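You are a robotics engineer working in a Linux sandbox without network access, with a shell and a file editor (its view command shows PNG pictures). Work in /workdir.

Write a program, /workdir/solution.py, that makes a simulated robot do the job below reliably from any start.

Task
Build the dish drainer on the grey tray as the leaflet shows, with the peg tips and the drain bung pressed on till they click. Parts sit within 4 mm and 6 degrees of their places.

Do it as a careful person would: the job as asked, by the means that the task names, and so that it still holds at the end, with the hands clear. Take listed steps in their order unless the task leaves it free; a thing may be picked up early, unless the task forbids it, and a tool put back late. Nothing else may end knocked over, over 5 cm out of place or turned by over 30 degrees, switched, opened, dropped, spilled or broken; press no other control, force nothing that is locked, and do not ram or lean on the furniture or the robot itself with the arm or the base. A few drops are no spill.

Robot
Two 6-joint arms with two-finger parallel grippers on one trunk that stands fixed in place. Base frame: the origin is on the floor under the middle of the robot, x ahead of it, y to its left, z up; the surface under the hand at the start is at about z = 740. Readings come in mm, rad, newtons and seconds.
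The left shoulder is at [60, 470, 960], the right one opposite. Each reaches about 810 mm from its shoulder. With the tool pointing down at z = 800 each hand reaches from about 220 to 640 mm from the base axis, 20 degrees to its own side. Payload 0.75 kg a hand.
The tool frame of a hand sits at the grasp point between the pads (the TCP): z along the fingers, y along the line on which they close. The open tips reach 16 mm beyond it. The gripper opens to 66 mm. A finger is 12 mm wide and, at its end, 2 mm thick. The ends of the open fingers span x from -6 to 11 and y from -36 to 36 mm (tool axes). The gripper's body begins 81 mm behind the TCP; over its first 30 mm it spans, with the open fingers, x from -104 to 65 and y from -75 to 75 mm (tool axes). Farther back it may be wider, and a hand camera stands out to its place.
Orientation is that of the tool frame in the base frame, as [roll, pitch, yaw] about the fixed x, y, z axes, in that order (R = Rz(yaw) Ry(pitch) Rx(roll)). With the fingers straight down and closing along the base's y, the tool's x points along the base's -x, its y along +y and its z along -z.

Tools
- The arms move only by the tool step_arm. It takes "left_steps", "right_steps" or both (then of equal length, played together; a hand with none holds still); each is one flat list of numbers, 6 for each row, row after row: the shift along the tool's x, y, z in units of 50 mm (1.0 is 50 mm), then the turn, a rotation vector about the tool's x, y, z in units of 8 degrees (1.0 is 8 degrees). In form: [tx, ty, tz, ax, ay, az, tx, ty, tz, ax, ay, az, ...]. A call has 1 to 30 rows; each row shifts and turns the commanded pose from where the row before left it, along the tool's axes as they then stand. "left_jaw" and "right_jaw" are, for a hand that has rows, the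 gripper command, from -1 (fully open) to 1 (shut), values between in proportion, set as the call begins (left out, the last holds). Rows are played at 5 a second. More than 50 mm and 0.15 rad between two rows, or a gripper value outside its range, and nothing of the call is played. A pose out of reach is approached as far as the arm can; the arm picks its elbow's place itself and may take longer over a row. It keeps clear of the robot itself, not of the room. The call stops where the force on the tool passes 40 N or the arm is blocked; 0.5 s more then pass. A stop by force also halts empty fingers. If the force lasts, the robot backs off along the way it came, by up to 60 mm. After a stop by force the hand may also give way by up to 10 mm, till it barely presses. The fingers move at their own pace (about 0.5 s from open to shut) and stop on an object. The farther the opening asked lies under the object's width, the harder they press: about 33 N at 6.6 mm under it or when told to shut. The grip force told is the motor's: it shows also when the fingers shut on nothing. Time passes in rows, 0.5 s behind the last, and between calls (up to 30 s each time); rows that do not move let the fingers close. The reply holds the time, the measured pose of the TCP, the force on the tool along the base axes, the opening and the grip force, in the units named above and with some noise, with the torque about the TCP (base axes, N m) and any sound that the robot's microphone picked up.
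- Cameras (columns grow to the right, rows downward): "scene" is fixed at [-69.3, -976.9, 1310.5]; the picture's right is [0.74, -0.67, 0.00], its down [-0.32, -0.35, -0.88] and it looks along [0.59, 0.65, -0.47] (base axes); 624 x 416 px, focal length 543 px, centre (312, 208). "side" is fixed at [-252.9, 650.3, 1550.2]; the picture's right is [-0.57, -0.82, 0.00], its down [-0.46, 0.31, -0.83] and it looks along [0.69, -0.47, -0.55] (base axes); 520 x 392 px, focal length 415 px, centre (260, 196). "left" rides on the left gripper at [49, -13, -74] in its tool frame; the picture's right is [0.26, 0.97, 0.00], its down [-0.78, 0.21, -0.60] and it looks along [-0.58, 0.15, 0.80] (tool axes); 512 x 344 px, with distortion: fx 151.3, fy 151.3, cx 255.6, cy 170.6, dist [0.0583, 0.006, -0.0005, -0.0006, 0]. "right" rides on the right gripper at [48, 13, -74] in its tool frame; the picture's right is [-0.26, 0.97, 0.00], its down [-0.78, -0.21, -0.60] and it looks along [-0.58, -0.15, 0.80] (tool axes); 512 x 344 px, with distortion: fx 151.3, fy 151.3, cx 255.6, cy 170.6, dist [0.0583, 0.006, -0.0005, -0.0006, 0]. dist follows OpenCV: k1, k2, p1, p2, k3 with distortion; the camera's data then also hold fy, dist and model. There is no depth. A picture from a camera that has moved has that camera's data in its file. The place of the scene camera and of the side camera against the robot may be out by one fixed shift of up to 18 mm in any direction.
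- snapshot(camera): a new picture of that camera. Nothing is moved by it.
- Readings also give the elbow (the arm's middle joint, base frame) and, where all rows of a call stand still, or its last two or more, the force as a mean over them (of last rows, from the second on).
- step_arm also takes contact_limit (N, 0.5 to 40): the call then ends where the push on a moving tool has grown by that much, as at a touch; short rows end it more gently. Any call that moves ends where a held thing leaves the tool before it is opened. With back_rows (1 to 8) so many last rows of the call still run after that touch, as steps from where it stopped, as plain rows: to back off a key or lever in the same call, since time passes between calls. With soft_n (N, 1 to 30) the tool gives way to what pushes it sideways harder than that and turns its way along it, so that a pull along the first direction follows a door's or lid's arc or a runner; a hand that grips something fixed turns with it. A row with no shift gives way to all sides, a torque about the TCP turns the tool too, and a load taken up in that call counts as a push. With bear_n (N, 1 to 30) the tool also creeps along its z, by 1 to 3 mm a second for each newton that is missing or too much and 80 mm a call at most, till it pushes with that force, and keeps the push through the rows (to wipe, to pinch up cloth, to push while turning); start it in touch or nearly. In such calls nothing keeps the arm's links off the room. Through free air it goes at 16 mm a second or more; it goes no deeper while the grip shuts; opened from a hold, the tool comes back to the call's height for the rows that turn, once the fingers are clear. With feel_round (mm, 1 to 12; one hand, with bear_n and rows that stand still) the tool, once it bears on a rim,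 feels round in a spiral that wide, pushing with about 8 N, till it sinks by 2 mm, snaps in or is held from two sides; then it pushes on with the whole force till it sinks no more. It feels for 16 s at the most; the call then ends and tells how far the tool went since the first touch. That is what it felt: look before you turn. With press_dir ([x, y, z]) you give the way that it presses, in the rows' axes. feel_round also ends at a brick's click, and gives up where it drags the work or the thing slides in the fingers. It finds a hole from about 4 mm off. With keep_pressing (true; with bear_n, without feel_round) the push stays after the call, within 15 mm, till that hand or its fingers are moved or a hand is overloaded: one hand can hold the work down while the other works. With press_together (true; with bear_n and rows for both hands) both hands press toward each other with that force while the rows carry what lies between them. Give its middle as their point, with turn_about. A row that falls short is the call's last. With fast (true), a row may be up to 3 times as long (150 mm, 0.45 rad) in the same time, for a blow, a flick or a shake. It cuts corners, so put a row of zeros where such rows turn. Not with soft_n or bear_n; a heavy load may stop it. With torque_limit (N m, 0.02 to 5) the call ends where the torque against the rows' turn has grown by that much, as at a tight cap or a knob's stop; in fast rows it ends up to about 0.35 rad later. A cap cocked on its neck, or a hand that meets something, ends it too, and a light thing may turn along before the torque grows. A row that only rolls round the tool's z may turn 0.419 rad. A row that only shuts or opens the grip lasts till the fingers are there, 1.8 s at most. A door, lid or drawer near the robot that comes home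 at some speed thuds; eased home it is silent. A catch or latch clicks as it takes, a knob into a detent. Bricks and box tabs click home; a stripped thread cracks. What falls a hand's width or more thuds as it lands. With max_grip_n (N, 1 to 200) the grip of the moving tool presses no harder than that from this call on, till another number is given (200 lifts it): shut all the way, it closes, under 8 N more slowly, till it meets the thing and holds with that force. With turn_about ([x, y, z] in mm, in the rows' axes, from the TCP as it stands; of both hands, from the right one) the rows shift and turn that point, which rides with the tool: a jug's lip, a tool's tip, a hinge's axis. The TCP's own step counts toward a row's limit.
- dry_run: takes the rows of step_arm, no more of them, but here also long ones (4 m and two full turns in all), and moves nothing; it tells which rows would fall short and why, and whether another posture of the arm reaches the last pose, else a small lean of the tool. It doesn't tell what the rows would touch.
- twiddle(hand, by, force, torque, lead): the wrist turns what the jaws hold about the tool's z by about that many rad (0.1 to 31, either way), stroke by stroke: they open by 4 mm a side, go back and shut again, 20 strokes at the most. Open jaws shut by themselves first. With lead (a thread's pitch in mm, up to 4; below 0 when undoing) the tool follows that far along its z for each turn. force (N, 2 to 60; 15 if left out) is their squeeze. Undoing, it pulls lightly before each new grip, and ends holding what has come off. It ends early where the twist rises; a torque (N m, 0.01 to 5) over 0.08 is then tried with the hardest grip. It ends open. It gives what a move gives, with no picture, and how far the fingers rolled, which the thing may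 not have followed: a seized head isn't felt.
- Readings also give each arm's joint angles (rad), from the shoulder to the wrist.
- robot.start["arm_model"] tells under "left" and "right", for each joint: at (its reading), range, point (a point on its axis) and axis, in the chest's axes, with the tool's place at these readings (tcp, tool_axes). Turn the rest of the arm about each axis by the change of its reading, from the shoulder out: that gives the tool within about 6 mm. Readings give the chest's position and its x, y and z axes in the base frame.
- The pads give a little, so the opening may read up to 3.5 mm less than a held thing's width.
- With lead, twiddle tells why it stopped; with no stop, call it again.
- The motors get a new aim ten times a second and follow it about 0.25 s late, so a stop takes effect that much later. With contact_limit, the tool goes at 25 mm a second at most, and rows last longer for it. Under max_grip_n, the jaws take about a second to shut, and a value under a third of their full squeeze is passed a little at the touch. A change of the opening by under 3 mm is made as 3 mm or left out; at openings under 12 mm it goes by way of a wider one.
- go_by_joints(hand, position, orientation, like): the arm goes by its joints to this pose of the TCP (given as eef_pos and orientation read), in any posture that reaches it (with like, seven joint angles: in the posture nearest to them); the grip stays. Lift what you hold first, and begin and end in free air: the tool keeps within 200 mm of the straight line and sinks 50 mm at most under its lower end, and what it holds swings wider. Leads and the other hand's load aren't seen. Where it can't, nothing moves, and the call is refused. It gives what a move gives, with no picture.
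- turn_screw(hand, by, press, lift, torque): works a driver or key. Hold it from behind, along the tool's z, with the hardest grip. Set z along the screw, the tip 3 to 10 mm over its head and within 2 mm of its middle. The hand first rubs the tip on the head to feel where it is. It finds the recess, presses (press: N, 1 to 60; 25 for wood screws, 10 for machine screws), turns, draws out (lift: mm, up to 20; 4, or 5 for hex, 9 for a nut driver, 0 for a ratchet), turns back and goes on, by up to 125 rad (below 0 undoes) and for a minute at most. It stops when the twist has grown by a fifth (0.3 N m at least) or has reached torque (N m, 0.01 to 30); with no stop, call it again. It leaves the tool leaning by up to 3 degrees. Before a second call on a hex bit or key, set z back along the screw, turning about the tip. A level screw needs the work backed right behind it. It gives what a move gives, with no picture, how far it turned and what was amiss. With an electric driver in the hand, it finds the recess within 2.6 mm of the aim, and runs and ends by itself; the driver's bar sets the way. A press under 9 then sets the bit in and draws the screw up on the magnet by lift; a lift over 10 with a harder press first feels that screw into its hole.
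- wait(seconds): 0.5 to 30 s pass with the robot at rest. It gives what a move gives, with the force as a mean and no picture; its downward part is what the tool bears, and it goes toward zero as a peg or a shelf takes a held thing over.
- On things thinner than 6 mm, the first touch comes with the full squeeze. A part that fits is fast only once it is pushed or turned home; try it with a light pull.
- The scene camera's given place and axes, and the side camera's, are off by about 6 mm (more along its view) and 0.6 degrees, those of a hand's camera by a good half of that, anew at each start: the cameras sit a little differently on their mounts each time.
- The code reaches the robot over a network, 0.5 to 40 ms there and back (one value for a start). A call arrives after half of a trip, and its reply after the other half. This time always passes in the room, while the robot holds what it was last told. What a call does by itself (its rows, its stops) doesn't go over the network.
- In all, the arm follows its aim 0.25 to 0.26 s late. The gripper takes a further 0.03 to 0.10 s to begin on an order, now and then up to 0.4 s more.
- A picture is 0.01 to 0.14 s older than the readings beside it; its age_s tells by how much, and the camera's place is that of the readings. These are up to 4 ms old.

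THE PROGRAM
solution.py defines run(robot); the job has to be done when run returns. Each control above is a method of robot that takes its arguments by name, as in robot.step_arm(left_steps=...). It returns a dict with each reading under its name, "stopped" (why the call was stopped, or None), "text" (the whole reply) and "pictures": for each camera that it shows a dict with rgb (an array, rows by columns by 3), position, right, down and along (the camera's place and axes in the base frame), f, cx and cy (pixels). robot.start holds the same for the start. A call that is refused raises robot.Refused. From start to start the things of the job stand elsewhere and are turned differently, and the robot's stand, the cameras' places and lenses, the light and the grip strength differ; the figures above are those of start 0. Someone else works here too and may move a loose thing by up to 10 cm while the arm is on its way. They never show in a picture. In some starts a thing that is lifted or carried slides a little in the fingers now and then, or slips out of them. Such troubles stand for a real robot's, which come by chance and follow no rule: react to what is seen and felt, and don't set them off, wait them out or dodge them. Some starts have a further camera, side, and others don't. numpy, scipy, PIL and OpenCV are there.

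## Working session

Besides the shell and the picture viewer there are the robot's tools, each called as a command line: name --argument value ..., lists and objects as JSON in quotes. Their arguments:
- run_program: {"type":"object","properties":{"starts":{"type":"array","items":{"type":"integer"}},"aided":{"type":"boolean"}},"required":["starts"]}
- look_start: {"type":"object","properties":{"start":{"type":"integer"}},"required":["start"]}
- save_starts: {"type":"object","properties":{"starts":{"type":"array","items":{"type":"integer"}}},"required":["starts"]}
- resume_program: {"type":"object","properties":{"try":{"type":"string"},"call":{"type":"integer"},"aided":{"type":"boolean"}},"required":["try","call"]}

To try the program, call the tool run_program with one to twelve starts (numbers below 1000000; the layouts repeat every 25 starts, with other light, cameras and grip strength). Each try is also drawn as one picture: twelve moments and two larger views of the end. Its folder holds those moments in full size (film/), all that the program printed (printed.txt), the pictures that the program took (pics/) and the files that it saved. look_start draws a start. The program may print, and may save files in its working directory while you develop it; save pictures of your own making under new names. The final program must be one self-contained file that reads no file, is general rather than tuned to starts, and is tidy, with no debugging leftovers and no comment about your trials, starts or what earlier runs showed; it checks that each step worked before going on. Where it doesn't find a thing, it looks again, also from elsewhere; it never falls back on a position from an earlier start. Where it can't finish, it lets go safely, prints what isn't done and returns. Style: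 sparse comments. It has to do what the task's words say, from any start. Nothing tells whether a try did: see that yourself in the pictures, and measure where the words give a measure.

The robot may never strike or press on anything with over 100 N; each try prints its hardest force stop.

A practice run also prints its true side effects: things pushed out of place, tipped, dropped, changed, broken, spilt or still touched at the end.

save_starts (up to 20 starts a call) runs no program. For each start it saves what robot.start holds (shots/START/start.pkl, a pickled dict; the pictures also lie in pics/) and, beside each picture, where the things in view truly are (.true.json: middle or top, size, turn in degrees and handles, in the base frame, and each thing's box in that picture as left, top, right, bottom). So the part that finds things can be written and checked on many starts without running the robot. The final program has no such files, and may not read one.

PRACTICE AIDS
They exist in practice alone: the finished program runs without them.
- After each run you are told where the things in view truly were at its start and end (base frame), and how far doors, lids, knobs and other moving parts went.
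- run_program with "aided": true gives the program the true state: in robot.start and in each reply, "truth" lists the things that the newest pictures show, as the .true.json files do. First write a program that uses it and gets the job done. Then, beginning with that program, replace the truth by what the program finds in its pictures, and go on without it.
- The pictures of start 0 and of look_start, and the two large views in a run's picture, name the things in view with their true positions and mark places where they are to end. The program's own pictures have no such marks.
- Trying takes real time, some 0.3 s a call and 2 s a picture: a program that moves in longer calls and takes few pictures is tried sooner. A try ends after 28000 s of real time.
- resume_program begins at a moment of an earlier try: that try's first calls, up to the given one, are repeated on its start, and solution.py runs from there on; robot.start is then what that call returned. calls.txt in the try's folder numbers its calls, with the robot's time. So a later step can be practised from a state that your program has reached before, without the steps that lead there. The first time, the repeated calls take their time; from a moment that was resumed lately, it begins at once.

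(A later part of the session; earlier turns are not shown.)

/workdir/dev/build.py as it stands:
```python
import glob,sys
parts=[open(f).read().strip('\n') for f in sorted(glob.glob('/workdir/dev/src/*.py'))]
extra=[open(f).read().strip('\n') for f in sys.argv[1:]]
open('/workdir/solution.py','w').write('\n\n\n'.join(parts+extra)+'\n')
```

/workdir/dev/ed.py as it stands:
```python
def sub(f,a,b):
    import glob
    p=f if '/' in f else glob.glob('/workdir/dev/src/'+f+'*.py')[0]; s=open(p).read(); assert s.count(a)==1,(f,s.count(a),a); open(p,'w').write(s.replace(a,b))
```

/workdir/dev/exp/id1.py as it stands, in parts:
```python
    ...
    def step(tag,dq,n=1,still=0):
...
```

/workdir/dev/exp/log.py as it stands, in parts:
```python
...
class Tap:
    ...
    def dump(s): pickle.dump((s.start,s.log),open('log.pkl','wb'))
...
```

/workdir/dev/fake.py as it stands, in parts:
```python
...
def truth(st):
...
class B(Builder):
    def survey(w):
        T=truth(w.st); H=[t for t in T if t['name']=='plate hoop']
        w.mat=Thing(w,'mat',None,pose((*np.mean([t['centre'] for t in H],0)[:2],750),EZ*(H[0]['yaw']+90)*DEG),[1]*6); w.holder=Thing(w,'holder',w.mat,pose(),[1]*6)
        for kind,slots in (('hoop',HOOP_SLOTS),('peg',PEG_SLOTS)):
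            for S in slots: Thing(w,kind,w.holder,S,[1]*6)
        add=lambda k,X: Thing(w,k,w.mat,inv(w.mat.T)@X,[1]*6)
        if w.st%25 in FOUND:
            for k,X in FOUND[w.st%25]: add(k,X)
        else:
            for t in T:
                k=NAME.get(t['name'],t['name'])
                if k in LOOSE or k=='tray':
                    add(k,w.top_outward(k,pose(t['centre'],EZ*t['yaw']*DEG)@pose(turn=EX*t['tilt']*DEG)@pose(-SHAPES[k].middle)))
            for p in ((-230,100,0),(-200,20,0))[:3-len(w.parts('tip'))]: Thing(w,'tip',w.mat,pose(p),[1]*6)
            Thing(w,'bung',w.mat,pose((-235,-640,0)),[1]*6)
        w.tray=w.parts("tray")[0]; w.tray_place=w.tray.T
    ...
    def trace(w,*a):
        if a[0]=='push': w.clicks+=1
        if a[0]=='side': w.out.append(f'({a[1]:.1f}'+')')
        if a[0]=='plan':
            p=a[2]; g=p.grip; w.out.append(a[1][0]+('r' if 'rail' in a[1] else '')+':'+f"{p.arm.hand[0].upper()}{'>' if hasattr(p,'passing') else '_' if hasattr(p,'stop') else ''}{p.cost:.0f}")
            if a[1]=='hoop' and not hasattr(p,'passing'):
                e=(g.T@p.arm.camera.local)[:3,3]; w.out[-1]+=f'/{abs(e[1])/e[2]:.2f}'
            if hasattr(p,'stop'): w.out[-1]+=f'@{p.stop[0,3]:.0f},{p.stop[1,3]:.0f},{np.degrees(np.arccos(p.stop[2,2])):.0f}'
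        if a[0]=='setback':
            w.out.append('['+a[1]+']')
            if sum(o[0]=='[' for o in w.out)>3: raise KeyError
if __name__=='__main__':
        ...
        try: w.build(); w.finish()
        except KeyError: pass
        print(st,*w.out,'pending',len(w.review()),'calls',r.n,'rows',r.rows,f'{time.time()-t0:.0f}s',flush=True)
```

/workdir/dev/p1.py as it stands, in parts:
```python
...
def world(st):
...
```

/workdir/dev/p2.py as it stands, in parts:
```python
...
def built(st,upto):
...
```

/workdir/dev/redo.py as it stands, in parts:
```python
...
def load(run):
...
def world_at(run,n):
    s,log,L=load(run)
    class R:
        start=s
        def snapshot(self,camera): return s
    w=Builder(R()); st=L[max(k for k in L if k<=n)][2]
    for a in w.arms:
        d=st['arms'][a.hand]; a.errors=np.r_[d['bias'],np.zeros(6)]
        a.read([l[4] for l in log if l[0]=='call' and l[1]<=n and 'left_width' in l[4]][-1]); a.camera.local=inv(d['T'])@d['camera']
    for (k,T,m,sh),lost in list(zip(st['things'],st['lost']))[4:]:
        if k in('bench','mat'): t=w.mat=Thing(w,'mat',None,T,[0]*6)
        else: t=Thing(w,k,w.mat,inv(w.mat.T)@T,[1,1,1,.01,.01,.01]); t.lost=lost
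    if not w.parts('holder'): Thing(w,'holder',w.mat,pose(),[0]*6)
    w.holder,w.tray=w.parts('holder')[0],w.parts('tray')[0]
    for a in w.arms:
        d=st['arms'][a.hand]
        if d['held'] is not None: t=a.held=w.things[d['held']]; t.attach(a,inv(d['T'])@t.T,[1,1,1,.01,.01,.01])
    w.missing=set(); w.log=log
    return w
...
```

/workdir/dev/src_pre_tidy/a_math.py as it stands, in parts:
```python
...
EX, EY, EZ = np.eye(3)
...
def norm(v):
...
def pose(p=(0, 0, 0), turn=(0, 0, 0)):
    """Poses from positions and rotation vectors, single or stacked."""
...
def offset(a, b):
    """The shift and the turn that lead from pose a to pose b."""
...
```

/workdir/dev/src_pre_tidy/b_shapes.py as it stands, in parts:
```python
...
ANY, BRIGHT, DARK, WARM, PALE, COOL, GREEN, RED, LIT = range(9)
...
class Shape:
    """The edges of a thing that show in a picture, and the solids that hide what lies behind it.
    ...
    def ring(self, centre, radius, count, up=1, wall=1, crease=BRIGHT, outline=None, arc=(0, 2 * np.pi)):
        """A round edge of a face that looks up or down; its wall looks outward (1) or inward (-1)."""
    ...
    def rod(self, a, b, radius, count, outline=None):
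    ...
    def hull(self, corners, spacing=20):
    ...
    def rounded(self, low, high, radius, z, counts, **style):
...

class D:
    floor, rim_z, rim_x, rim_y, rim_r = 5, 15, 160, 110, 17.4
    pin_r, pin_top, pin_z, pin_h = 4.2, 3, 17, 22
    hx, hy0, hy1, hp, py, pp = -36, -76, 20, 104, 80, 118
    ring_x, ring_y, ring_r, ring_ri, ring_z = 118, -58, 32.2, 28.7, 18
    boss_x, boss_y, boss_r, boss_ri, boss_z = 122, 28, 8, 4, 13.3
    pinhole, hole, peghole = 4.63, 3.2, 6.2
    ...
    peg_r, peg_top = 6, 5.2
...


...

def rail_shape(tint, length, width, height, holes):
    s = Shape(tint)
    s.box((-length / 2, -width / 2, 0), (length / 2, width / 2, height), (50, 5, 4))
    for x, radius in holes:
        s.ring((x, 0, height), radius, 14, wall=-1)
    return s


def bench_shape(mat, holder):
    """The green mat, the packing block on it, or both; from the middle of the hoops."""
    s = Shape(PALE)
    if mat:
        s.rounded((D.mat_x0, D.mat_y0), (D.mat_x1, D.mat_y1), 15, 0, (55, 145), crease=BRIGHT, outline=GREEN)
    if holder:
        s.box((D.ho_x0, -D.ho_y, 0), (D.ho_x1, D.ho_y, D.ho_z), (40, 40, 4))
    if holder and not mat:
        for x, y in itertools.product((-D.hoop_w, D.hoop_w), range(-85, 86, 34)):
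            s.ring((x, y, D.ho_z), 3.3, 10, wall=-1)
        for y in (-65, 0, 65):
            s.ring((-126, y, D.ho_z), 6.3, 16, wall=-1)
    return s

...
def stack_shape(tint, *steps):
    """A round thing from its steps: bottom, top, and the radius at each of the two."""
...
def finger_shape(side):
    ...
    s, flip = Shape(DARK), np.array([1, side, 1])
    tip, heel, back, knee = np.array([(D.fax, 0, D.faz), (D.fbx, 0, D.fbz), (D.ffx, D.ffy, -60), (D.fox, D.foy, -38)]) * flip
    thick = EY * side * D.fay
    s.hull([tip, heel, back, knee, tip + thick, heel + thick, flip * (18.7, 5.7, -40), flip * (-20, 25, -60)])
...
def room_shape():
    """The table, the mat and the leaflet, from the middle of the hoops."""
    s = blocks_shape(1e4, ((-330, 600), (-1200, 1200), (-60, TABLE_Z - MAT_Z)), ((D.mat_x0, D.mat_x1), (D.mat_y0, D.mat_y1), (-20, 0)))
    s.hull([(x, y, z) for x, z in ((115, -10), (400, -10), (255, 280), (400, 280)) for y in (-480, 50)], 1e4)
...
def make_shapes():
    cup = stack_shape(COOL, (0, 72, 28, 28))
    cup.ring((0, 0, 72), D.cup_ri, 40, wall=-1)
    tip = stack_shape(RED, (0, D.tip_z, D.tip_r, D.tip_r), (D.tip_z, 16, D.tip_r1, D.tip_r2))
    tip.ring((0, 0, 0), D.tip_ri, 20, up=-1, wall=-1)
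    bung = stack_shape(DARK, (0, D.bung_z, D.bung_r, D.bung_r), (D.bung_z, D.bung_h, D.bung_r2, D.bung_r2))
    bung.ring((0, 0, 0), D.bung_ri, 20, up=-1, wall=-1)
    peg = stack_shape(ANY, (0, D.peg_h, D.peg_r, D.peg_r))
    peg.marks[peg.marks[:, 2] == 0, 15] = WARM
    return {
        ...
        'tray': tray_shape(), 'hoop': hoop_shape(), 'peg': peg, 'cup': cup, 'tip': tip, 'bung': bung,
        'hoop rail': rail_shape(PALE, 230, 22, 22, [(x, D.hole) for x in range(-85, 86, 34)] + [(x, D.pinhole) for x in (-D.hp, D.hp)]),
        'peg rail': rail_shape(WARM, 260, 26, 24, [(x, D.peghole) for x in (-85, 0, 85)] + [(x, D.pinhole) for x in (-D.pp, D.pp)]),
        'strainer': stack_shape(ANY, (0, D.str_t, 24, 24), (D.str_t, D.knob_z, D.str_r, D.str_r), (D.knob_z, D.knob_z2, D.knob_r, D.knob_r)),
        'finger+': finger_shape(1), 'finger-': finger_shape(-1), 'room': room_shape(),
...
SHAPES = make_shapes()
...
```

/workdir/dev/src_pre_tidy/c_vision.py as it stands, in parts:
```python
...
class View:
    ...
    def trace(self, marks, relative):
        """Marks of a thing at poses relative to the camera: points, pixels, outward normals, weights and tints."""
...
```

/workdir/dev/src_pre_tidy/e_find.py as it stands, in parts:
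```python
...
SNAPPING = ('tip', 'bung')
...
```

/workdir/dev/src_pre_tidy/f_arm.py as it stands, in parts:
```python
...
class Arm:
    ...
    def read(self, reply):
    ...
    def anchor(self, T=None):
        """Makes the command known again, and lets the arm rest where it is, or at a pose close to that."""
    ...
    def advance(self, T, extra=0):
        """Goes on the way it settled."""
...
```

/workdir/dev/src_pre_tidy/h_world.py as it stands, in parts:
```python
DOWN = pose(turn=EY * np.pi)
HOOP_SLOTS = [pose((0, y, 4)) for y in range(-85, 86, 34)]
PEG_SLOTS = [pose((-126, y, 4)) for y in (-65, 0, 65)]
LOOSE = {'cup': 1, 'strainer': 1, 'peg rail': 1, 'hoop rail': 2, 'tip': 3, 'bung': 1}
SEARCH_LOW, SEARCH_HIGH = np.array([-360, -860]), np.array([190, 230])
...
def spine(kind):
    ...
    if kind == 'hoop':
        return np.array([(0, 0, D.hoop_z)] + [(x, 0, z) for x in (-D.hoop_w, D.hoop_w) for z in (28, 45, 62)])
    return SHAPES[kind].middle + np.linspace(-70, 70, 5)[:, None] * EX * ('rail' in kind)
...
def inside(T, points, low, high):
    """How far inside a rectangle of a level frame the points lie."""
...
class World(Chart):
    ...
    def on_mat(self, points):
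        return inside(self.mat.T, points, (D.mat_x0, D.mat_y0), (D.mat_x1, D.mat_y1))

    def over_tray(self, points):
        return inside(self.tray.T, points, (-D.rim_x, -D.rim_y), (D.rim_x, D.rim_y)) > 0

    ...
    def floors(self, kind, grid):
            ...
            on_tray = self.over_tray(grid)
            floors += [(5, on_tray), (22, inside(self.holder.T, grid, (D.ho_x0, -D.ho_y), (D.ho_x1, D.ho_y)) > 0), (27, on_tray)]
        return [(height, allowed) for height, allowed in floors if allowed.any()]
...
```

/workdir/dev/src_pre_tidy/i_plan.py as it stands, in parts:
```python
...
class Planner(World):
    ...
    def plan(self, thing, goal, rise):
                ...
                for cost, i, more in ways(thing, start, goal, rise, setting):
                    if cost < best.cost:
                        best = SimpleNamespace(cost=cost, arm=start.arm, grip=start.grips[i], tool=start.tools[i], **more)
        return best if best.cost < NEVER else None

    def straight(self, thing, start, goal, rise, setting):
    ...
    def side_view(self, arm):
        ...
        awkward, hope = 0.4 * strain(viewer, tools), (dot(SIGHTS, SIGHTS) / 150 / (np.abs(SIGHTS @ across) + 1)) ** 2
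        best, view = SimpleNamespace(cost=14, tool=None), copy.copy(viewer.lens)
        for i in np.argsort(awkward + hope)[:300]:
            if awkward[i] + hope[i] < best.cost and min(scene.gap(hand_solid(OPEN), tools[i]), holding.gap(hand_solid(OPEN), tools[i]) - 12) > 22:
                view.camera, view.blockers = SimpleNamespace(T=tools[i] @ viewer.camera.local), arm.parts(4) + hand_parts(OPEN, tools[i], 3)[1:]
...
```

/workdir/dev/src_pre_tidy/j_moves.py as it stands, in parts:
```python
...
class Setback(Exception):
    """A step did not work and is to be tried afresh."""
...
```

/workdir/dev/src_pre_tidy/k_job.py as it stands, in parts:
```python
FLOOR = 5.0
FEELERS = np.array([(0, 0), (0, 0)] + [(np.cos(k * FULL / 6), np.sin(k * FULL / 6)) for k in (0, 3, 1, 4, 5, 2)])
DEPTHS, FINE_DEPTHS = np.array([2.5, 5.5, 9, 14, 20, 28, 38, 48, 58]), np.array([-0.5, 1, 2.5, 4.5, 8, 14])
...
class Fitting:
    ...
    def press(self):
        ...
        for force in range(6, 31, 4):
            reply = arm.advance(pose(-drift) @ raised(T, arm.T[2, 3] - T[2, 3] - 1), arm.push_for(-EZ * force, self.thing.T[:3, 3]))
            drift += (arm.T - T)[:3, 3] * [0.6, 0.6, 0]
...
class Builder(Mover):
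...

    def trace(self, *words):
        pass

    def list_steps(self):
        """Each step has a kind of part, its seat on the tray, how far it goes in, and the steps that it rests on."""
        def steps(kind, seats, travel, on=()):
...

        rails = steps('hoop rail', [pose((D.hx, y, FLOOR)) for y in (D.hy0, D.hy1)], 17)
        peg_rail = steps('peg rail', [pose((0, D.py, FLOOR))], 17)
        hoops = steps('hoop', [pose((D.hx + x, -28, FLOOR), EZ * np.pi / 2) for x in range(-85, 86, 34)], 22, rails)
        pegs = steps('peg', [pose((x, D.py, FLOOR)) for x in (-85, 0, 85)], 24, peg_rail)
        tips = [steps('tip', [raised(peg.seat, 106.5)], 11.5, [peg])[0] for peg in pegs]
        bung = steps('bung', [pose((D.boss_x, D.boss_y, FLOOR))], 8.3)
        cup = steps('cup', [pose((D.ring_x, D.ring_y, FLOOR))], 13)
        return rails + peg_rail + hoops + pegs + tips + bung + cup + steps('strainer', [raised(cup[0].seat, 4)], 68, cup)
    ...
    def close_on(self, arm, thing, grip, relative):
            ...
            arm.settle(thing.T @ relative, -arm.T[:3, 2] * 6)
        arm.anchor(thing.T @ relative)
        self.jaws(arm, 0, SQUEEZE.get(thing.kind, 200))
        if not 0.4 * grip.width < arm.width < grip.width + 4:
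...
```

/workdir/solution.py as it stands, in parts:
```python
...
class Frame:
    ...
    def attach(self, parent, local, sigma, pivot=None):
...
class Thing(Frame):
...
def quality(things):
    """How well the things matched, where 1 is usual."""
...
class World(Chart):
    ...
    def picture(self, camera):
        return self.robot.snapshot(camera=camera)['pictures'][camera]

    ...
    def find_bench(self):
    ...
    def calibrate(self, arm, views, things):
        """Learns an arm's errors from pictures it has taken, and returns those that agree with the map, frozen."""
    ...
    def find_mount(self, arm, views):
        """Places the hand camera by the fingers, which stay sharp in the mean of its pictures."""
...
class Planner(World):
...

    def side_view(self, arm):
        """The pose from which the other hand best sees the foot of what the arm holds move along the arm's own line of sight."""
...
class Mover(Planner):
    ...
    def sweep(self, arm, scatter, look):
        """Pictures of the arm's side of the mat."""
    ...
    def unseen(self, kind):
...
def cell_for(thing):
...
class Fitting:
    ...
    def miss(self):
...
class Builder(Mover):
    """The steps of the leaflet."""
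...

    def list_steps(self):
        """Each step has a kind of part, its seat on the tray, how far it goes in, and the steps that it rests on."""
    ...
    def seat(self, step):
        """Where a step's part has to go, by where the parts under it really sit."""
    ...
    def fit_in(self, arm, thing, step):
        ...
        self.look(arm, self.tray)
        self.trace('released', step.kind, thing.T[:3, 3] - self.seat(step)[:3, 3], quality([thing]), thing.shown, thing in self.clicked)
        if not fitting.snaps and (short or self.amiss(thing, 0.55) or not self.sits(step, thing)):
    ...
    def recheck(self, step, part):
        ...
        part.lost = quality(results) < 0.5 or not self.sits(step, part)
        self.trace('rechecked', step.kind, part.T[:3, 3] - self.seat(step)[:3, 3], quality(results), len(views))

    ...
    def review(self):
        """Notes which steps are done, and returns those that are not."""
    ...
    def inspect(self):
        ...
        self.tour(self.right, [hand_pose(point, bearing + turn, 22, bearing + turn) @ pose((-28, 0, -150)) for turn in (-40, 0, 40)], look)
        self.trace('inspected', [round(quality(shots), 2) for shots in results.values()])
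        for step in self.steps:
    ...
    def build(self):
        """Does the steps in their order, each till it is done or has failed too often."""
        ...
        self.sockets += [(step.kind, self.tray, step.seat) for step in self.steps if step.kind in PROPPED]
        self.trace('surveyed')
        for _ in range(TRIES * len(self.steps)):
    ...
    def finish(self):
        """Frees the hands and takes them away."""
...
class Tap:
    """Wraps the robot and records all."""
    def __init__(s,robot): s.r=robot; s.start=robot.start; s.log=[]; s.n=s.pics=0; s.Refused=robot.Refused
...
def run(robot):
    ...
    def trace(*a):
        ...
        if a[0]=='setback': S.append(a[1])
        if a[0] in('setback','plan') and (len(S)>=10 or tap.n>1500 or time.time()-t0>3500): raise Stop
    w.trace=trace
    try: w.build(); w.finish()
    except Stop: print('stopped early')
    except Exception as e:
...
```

```bash
cd /workdir && cat > dev/j5.py <<'EOF'
import sys; sys.path.insert(0,'/workdir/dev')
from lib import *
d={k:(s.marks,s.rods,s.probes,np.vstack(s.hulls+[np.zeros((0,4))])) for k,s in SHAPES.items()}
if sys.argv[1]=='save': pickle.dump(d,open('dev/shapes_ref.pkl','wb'))
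else:
    r=pickle.load(open('dev/shapes_ref.pkl','rb'))
    print([k for k in r if not all(a.shape==b.shape and np.allclose(a,b,atol=1e-6) for a,b in zip(r[k],d[k]))],set(r)^set(d))
EOF
python dev/j5.py save && cat > dev/x2.py <<'EOF'
from ed import sub
import re
f='/workdir/dev/src/b_shapes.py'; s=open(f).read()
a=s.index('class D:'); b=s.index('def rail_shape')
s=s[:a]+'''# The kit's measures. Places on the tray are from its middle, those on the bench from the middle of the packed hoops.
FLOOR, TRAY_HALF = 5.0, np.array([160, 110])
HOOP_RAIL_SEATS, PEG_RAIL_SEAT = np.array([(-36, -76, FLOOR), (-36, 20, FLOOR)]), np.array([0, 80, FLOOR])
CUP_SEAT, BUNG_SEAT = np.array([118, -58, FLOOR]), np.array([122, 28, FLOOR])
HOOP_RAIL_PINS, PEG_RAIL_PINS = (-104, 104), (-118, 118)
HOOP_HOLES, PEG_HOLES = range(-85, 86, 34), (-85, 0, 85)
HOOP_HALF, HOOP_TOP, HOOP_BEND, WIRE = 48, 88, 23.3, 3
MAT_LOW, MAT_HIGH = (-250.3, -749), (77.5, 129.5)
HOLDER_LOW, HOLDER_HIGH, HOLDER_Z = (-147.4, -104), (64.8, 104), 22
HOOP_SLOTS = [pose((0, y, 4)) for y in HOOP_HOLES]
PEG_SLOTS = [pose((-126, y, 4)) for y in (-65, 0, 65)]


def tray_shape():
    s = Shape(COOL)
    s.rounded(-TRAY_HALF, TRAY_HALF, 17.4, 15, (50, 34), crease=BRIGHT)
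    s.hull(list(itertools.product((-156, 156), (-106, 106), (0, FLOOR))))
    pins = [seat + EX * x for x in HOOP_RAIL_PINS for seat in HOOP_RAIL_SEATS] + [PEG_RAIL_SEAT + EX * x for x in PEG_RAIL_PINS]
    for pin in pins:
        s.rod(pin, pin + EZ * 12, 4.2, 5, ANY)
        s.ring(pin + EZ * 17, 3, 10, outline=BRIGHT)
    s.ring(CUP_SEAT + EZ * 13, 32.2, 60, outline=BRIGHT)
    s.ring(CUP_SEAT + EZ * 13, 28.7, 56, wall=-1)
    s.ring(BUNG_SEAT + EZ * 8.3, 8, 20, outline=BRIGHT)
    s.ring(BUNG_SEAT + EZ * 8.3, 4, 12, wall=-1)
    s.probes = np.vstack([s.probes, s.marks[:, :4] * [1, 1, 1, 0]])
    return s


'''+s[b:]
open(f,'w').write(s)
sub('b_','''def rail_shape(tint, length, width, height, holes):
''','''def rail_shape(tint, length, width, height, holes, bore, pins):
''')
sub('b_','''    for x, radius in holes:
''','''    for x, radius in [(x, bore) for x in holes] + [(x, 4.63) for x in pins]:
''')
sub('b_','''    """The green mat, the packing block on it, or both; from the middle of the hoops."""''','''    """The green mat, the packing block on it, or both."""''')
sub('b_','(D.mat_x0, D.mat_y0), (D.mat_x1, D.mat_y1), 15, 0','MAT_LOW, MAT_HIGH, 15, 0')
sub('b_','(D.ho_x0, -D.ho_y, 0), (D.ho_x1, D.ho_y, D.ho_z), (40','(*HOLDER_LOW, 0), (*HOLDER_HIGH, HOLDER_Z), (40')
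sub('b_','''        for x, y in itertools.product((-D.hoop_w, D.hoop_w), range(-85, 86, 34)):
            s.ring((x, y, D.ho_z), 3.3, 10, wall=-1)
        for y in (-65, 0, 65):
            s.ring((-126, y, D.ho_z), 6.3, 16, wall=-1)
''','''        for x, y in itertools.product((-HOOP_HALF, HOOP_HALF), HOOP_HOLES):
            s.ring((x, y, HOLDER_Z), 3.3, 10, wall=-1)
        for slot in PEG_SLOTS:
            s.ring((*slot[:2, 3], HOLDER_Z), 6.3, 16, wall=-1)
''')
s=open(f).read()
for k,v in dict(hoop_w='HOOP_HALF',hoop_z='HOOP_TOP',hoop_c='HOOP_BEND',hoop_r='WIRE').items(): s=s.replace('D.'+k,v)
open(f,'w').write(s)
sub('b_','''[(D.fax, 0, D.faz), (D.fbx, 0, D.fbz), (D.ffx, D.ffy, -60), (D.fox, D.foy, -38)]''','''[(4.7, 0, 16.4), (-4.7, 0, 14.7), (-29.4, 7.6, -60), (16.8, 24.3, -38)]''')
sub('b_','side * D.fay','side * 2.3')
sub('b_','''    """The table, the mat and the leaflet, from the middle of the hoops."""''','''    """The table, the mat and the leaflet."""''')
sub('b_','((D.mat_x0, D.mat_x1), (D.mat_y0, D.mat_y1), (-20, 0))','(*zip(MAT_LOW, MAT_HIGH), (-20, 0))')
sub('b_','''    cup.ring((0, 0, 72), D.cup_ri, 40, wall=-1)
    tip = stack_shape(RED, (0, D.tip_z, D.tip_r, D.tip_r), (D.tip_z, 16, D.tip_r1, D.tip_r2))
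    tip.ring((0, 0, 0), D.tip_ri, 20, up=-1, wall=-1)
    bung = stack_shape(DARK, (0, D.bung_z, D.bung_r, D.bung_r), (D.bung_z, D.bung_h, D.bung_r2, D.bung_r2))
    bung.ring((0, 0, 0), D.bung_ri, 20, up=-1, wall=-1)
    peg = stack_shape(ANY, (0, D.peg_h, D.peg_r, D.peg_r))
''','''    cup.ring((0, 0, 72), 25, 40, wall=-1)
    tip = stack_shape(RED, (0, 11.4, 10, 10), (11.4, 16, 10, 8))
    tip.ring((0, 0, 0), 6.3, 20, up=-1, wall=-1)
    bung = stack_shape(DARK, (0, 11, 12, 12), (11, 21.2, 5.9, 5.9))
    bung.ring((0, 0, 0), 8.3, 20, up=-1, wall=-1)
    peg = stack_shape(ANY, (0, 117.3, 6, 6))
''')
sub('b_','''rail_shape(PALE, 230, 22, 22, [(x, D.hole) for x in range(-85, 86, 34)] + [(x, D.pinhole) for x in (-D.hp, D.hp)])''','''rail_shape(PALE, 230, 22, 22, HOOP_HOLES, 3.2, HOOP_RAIL_PINS)''')
sub('b_','''rail_shape(WARM, 260, 26, 24, [(x, D.peghole) for x in (-85, 0, 85)] + [(x, D.pinhole) for x in (-D.pp, D.pp)])''','''rail_shape(WARM, 260, 26, 24, PEG_HOLES, 6.2, PEG_RAIL_PINS)''')
sub('b_','''(0, D.str_t, 24, 24), (D.str_t, D.knob_z, D.str_r, D.str_r), (D.knob_z, D.knob_z2, D.knob_r, D.knob_r)''','''(0, 4, 24, 24), (4, 78.7, 3.9, 3.9), (78.7, 87.6, 8.1, 8.1)''')
sub('h_','''HOOP_SLOTS = [pose((0, y, 4)) for y in range(-85, 86, 34)]
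PEG_SLOTS = [pose((-126, y, 4)) for y in (-65, 0, 65)]
''','')
sub('h_','[(0, 0, D.hoop_z)] + [(x, 0, z) for x in (-D.hoop_w, D.hoop_w)','[(0, 0, HOOP_TOP)] + [(x, 0, z) for x in (-HOOP_HALF, HOOP_HALF)')
sub('h_','(D.mat_x0, D.mat_y0), (D.mat_x1, D.mat_y1))','MAT_LOW, MAT_HIGH)')
sub('h_','(-D.rim_x, -D.rim_y), (D.rim_x, D.rim_y))','-TRAY_HALF, TRAY_HALF)')
sub('h_','[(5, on_tray), (22, inside(self.holder.T, grid, (D.ho_x0, -D.ho_y), (D.ho_x1, D.ho_y)) > 0), (27, on_tray)]','[(FLOOR, on_tray), (HOLDER_Z, inside(self.holder.T, grid, HOLDER_LOW, HOLDER_HIGH) > 0), (FLOOR + 22, on_tray)]')
sub('k_','FLOOR = 5.0\n','')
sub('k_','''        rails = steps('hoop rail', [pose((D.hx, y, FLOOR)) for y in (D.hy0, D.hy1)], 17)
        peg_rail = steps('peg rail', [pose((0, D.py, FLOOR))], 17)
        hoops = steps('hoop', [pose((D.hx + x, -28, FLOOR), EZ * np.pi / 2) for x in range(-85, 86, 34)], 22, rails)
        pegs = steps('peg', [pose((x, D.py, FLOOR)) for x in (-85, 0, 85)], 24, peg_rail)
''','''        rails = steps('hoop rail', pose(HOOP_RAIL_SEATS), 17)
        peg_rail = steps('peg rail', [pose(PEG_RAIL_SEAT)], 17)
        hoops = steps('hoop', [pose(HOOP_RAIL_SEATS.mean(0) + EX * x, EZ * np.pi / 2) for x in HOOP_HOLES], 22, rails)
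        pegs = steps('peg', [pose(PEG_RAIL_SEAT + EX * x) for x in PEG_HOLES], 24, peg_rail)
''')
sub('k_','pose((D.boss_x, D.boss_y, FLOOR))','pose(BUNG_SEAT)')
sub('k_','pose((D.ring_x, D.ring_y, FLOOR))','pose(CUP_SEAT)')
# no traces
for name in ('i_plan','k_job'):
    f=f'/workdir/dev/src/{name}.py'; s=open(f).read()
    s=re.sub(r'\n *(self|world|self\.world)\.trace\(.*','',s)
    s=s.replace('''    def trace(self, *words):
        pass

''','')
    open(f,'w').write(s)
sub('i_','''        best, view = SimpleNamespace(cost=14, tool=None), copy.copy(viewer.lens)
''','''        least, best, view = 14, None, copy.copy(viewer.lens)
''')
sub('i_','awkward[i] + hope[i] < best.cost and','awkward[i] + hope[i] < least and')
sub('i_','''                if cost < best.cost:
                    best = SimpleNamespace(cost=cost, tool=tools[i], i=i, shows=shows)
        return best.tool
''','''                if cost < least:
                    least, best = cost, tools[i]
        return best
''')
sub('k_','''            reply = arm.advance(pose(-drift)''','''            arm.advance(pose(-drift)''')
sub('k_','''        arm.anchor(thing.T @ relative)
''','''        if norm(offset(arm.T, thing.T @ relative)[0]) > (4.5 if thing.kind in SNAPPING else 9):
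            raise Setback(f'the hand cannot get at the {thing.kind}')
        arm.anchor(thing.T @ relative)
''')
EOF
python dev/x2.py && python dev/j5.py check; grep -n "D\.[a-z]" dev/src/*.py; cat > dev/j6.py <<'EOF'
import sys,pickle,glob
out=[]
for f in sorted(glob.glob('runs/01[2-7]_*/log.pkl')):
    s,log=pickle.load(open(f,'rb')); out.append(next((l[7] for l in log if l[0]=='note' and l[2]=='find'),None))
print(out)
EOF
python dev/j6.py
```

```text
[] set()
[16, 16, 16, 15, 16, 15, 16, 16, 16, 16, 16, 16, 16, 16, 16, 16, 16, 16, 15, 16, 16, 15, 16, 16, 16, 16, 16, 16, 16, 16, 16, 16, 15, 16, 16, 16, 16, 16, 16, 16, 16, 15, 16, 16, 16, 16, 16, 16, 16, 16, 16, 16, 16, 16, 16, 16, 16, 16]
```

```bash
cd /workdir && cat > dev/x3.py <<'EOF'
from ed import sub
sub('h_','''        self.mat = self.holder = self.tray = self.tray_place = None
''','''        self.mat = Thing(self, 'mat', None, pose(), np.ones(6))
        self.holder = Thing(self, 'holder', self.mat, pose(), [0.7, 0.7, 0.1, 0.0005, 0.0005, 0.003])
        for kind, slots in (('hoop', HOOP_SLOTS), ('peg', PEG_SLOTS)):
            for T in slots:
                Thing(self, kind, self.holder, T, [0.5, 0.5, 0.2, 0.01, 0.01, 0.005])
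                self.sockets.append((kind, self.holder, T))
        self.tray = self.tray_place = None
''')
sub('h_','''    def find_bench(self):
        picture = self.picture('scene')
''','''    def find_bench(self, camera):
        """Places the mat and the packing block roughly, by a fixed camera."""
        picture = self.picture(camera)
''')
sub('h_','''        self.mat = Thing(self, 'mat', None, T, [15, 15, 1, 0.0005, 0.0005, 0.015])
        self.holder = Thing(self, 'holder', self.mat, pose(), [0.7, 0.7, 0.1, 0.0005, 0.0005, 0.003])
        for kind, slots in (('hoop', HOOP_SLOTS), ('peg', PEG_SLOTS)):
            for T in slots:
                Thing(self, kind, self.holder, T, [0.5, 0.5, 0.2, 0.01, 0.01, 0.005])
                self.sockets.append((kind, self.holder, T))
''','''        self.mat.attach(None, T, [15, 15, 1, 0.0005, 0.0005, 0.015])
''')
sub('j_','''    def survey(self):
        """Learns the errors of both arms and finds all parts."""
        self.find_bench()
        pictures = {}
        for arm in self.arms:
            arm.anchor()
        for arm in self.arms:
            pictures[arm] = self.sweep(arm, 0, arm.snapshot)
            self.find_mount(arm, pictures[arm])
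            self.calibrate(arm, pictures[arm], [self.mat, self.holder])

''','''    def get_bearings(self):
        """Learns the errors of both arms from the bench, and returns each hand's pictures of it."""
        for arm in self.arms:
            arm.anchor()
        cameras = [camera for camera in ('scene', 'side', 'scene') if camera in self.robot.start['pictures']]
        for attempt, camera in enumerate(cameras):
            self.find_bench(camera)
            pictures, agreed = {}, []
            for arm in self.arms:
                pictures[arm] = self.sweep(arm, min(attempt, 1), arm.snapshot)
                self.find_mount(arm, pictures[arm])
                agreed.append(self.calibrate(arm, pictures[arm], [self.mat, self.holder]))
            if min(map(len, agreed)) > 2:
                return pictures
        raise Setback('the mat was not found')

    def survey(self):
        """Finds the tray and all loose parts."""
        pictures = self.get_bearings()

''')
sub('j_','''    def unseen(self, kind):
''','''    def unseen(self, kind):
        """A thing that is still to be found; the search begins at the middle of the mat."""
''')
sub('j_','''def cell_for(thing):
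    return 4 if thing.kind in ('tray', 'holder') else 2.5''','')
sub('j_','''class Setback(Exception):''','''def cell_for(thing):
    return 4 if thing.kind in ('tray', 'holder') else 2.5


class Setback(Exception):''')
sub('k_','''    """The steps of the leaflet."""

''','''    """The steps of the leaflet."""

    def __init__(self, robot):
        super().__init__(robot)
        self.steps, self.missing, self.clicked, self.failures = [], set(), set(), collections.Counter()

''')
sub('k_','''        self.missing, self.clicked, self.failures, self.steps = set(), set(), collections.Counter(), []
''','')
sub('k_','''            except (Setback, self.robot.Refused) as setback:
''','''            except (Setback, ValueError, self.robot.Refused):
''')
sub('k_','''    builder.build()
    builder.finish()
    pending = builder.review()
    print('Not done: ' + ', '.join(step.kind for step in pending) if pending else 'The drainer is built.')''','''    try:
        builder.build()
    except Exception as error:
        print(f'Stopped: {error}')
    builder.finish()
    pending = [step.kind for step in builder.review()] if builder.steps else ['all steps']
    print('Not done: ' + ', '.join(pending) if pending else 'The drainer is built.')''')
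EOF
python dev/x3.py
cat > dev/exp/log.py <<'EOF'
import pickle, time, sys, traceback
cv2.setNumThreads(1)
class Stop(BaseException): pass
class Tap:
    """Wraps the robot and records all."""
    def __init__(s,robot): s.r=robot; s.start=robot.start; s.log=[]; s.n=s.pics=0; s.Refused=robot.Refused; s.t0=time.time(); s.setbacks=[]
    def __getattr__(s,name):
        def f(**k):
            s.n+=1
            try: r=getattr(s.r,name)(**k)
            except s.Refused as e: s.log.append(('refused',s.n,name,k,str(e))); raise
            c=dict(r); c.pop('truth',None)
            if c.get('pictures'):
                c['pictures']={n:{**p,'rgb':s.pics} for n,p in c['pictures'].items()}; s.pics+=1
            s.log.append(('call',s.n,name,k,c)); return r
        return f
    def note(s,*a):
        s.log.append(('note',s.n)+a)
        if a[0]=='setback': s.setbacks.append(a[1])
        if a[0] in('setback','plan') and (len(s.setbacks)>=14 or s.n>1700 or time.time()-s.t0>3900): raise Stop
    def dump(s): pickle.dump((s.start,s.log),open('log.pkl','wb'))
def state(w):
    return dict(things=[(t.kind,t.T,t.match,t.shown) for t in w.things],lost=[t.lost for t in w.things],cpu=time.process_time(),arms={a.hand:dict(T=a.T,q=a.q,bias=a.bias,camera=a.camera.T,aim=a.aim,width=a.width,held=None if a.held is None else w.things.index(a.held)) for a in w.arms})
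def plain(x):
    if isinstance(x,Arm): return x.hand
    if isinstance(x,SimpleNamespace): return {k:plain(v) for k,v in vars(x).items()}
    return x
def after(cls,name):
    def deco(g):
        f=getattr(cls,name)
        def h(s,*a,**k): r=f(s,*a,**k); g(s,r,*a,**k); return r
        setattr(cls,name,h)
    return deco
Builder.trace=lambda s,*a: s.robot.note(*map(plain,a))
@after(Mover,'look')
def _(s,v,arm,*u): s.trace('look',arm.hand,state(s),[s.things.index(t) for t in u])
@after(World,'find')
def _(s,q,t,m,*a): s.trace('find',t.kind,s.things.index(t),q,t.T,len(m.views))
@after(Fitting,'hover')
def _(s,r,aside,*a): s.world.trace('near',aside,s.miss(),quality([s.thing]))
@after(Arm,'advance')
def _(a,r,*x):
    f=sys._getframe(2); L=f.f_locals
    if f.f_code.co_name=='sink': a.world.trace('down',L['height'],L['self'].miss(),a.force,a.width)
    if f.f_code.co_name=='press': a.world.trace('push',L['force'],a.T[:3,3]-L['T'][:3,3],a.force,a.width,r['text'])
@after(Fitting,'stands')
def _(s,r): s.world.trace('seated',s.thing.kind,s.miss(),r,quality([s.thing]))
@after(Planner,'side_view')
def _(s,r,arm): s.trace('side',None if r is None else r[:3,3])
@after(Planner,'plan')
def _(s,r,t,*a): r and s.trace('plan',t.kind,r)
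@after(Planner,'haul')
def _(s,r,*a): r and s.trace('plan','tray',r)
@after(Builder,'fit_in')
def _(s,r,arm,t,step): s.trace('released',step.kind,t.T[:3,3]-s.seat(step)[:3,3],quality([t]),t.shown,t in s.clicked)
@after(Builder,'recheck')
def _(s,r,step,t): s.trace('rechecked',step.kind,t.T[:3,3]-s.seat(step)[:3,3],t.lost)
@after(Builder,'inspect')
def _(s,r): s.trace('inspected')
@after(Builder,'list_steps')
def _(s,r): s.trace('surveyed')
def catching(name):
    f=getattr(Builder,name)
    def h(s,*a):
        try: return f(s,*a)
        except Exception as e:
            if not isinstance(e,Setback): s.trace('error',traceback.format_exc())
            s.trace('setback',str(e)); raise
    setattr(Builder,name,h)
for _n in ('attempt','recover','inspect','review','survey'): catching(_n)
EOF
cat > dev/exp/e3.py <<'EOF'
_run=run
def run(robot):
    tap=Tap(robot); W=[]; init=Builder.__init__
    Builder.__init__=lambda s,r: (W.append(s),init(s,r))[1]
    try: _run(tap)
    except Stop: print('stopped early')
    tap.log.append(('note',tap.n,'end',state(W[0]))); tap.dump(); print('done',sum(s.part is not None for s in W[0].steps),'setbacks',len(tap.setbacks),'calls',tap.n,'cpu',round(time.process_time()),'wall',round(time.time()-tap.t0))
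EOF
python - <<'EOF'
s=open('/workdir/dev/fake.py').read()
s=s.replace("SAG*=0;","exec(open('/workdir/dev/exp/log.py').read())\nSAG*=0;")
s=s.replace("        T=truth(w.st);","        del w.things[4:]; T=truth(w.st);")
s=s.replace("""w.out.append(f'({a[1]:.1f}'+')')""","w.out.append('(none)') if a[1] is None else 0")
s=s.replace("        if a[0]=='setback':","        if a[0]=='error': print(a[1])\n        if a[0]=='setback':")
s=s.replace("raise KeyError","raise Stop").replace("except KeyError","except Stop")
open('/workdir/dev/fake.py','w').write(s)
s=open('/workdir/dev/redo.py').read()
s=s.replace("w=Builder(R()); st=","w=Builder(R()); del w.things[4:]; st=")
open('/workdir/dev/redo.py','w').write(s)
EOF
python dev/build.py && python -m pyflakes solution.py; (python dev/fake.py 18 19 > /tmp/f1.txt 2>&1 & python dev/fake.py 7 24 > /tmp/f2.txt 2>&1; wait); cat /tmp/f1.txt /tmp/f2.txt
```

```text
18 hr:R0 hr:R0 pr:R0 h:R4/0.14 h:R5/0.22 h:R6/0.22 h:L>10 h:R3/0.22 h:L>10 h:R3/0.22 h:L>10 h:R3/0.22 p:R0 p:R1 p:R3 t:R3 t:R7 t:R5 b:R1 c:R0 s:R0 pending 0 calls 478 rows 2081 105s
19 hr:R1 hr:R0 pr:R5 h:L>10 h:R1/0.24 h:L>12 h:R2/0.25 h:L12/0.21 h:L7/0.23 h:L4/0.23 h:L3/0.23 p:L2 p:L1 p:L0 t:L4 t:L2 t:L1 t:R6 b:R5 c:R1 s:R0 pending 0 calls 484 rows 2124 112s
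7 hr:R0 hr:R0 pr:R0 h:R5/0.16 h:R6/0.14 h:R8/0.22 h:L>11 h:R4/0.22 h:L>11 h:R4/0.22 h:L>11 h:R4/0.22 p:R0 p:R1 p:R3 t:R1 t:R3 (none) t:R6 (none) b:R0 (none) c:R1 s:R0 pending 0 calls 470 rows 1879 99s
24 hr:R>11 hr:L>4 hr:R1 hr:R0 pr:R0 h:R4/0.15 h:R5/0.15 h:R6/0.23 h:L>11 h:R3/0.23 h:L>11 h:R3/0.23 h:L>10 h:R3/0.23 p:R0 p:R1 p:R3 t:R1 t:R3 t:R5 (none) b:R0 (none) c:R0 s:R0 pending 0 calls 494 rows 2070 111s
python3.13: No module named pyflakes
```

```bash
cd /workdir && python dev/build.py dev/exp/log.py dev/exp/e3.py && rm -rf dev/src_018 && cp -r dev/src dev/src_018 && python -c "import ast;ast.parse(open('solution.py').read())"
```

```text
(no output)
```

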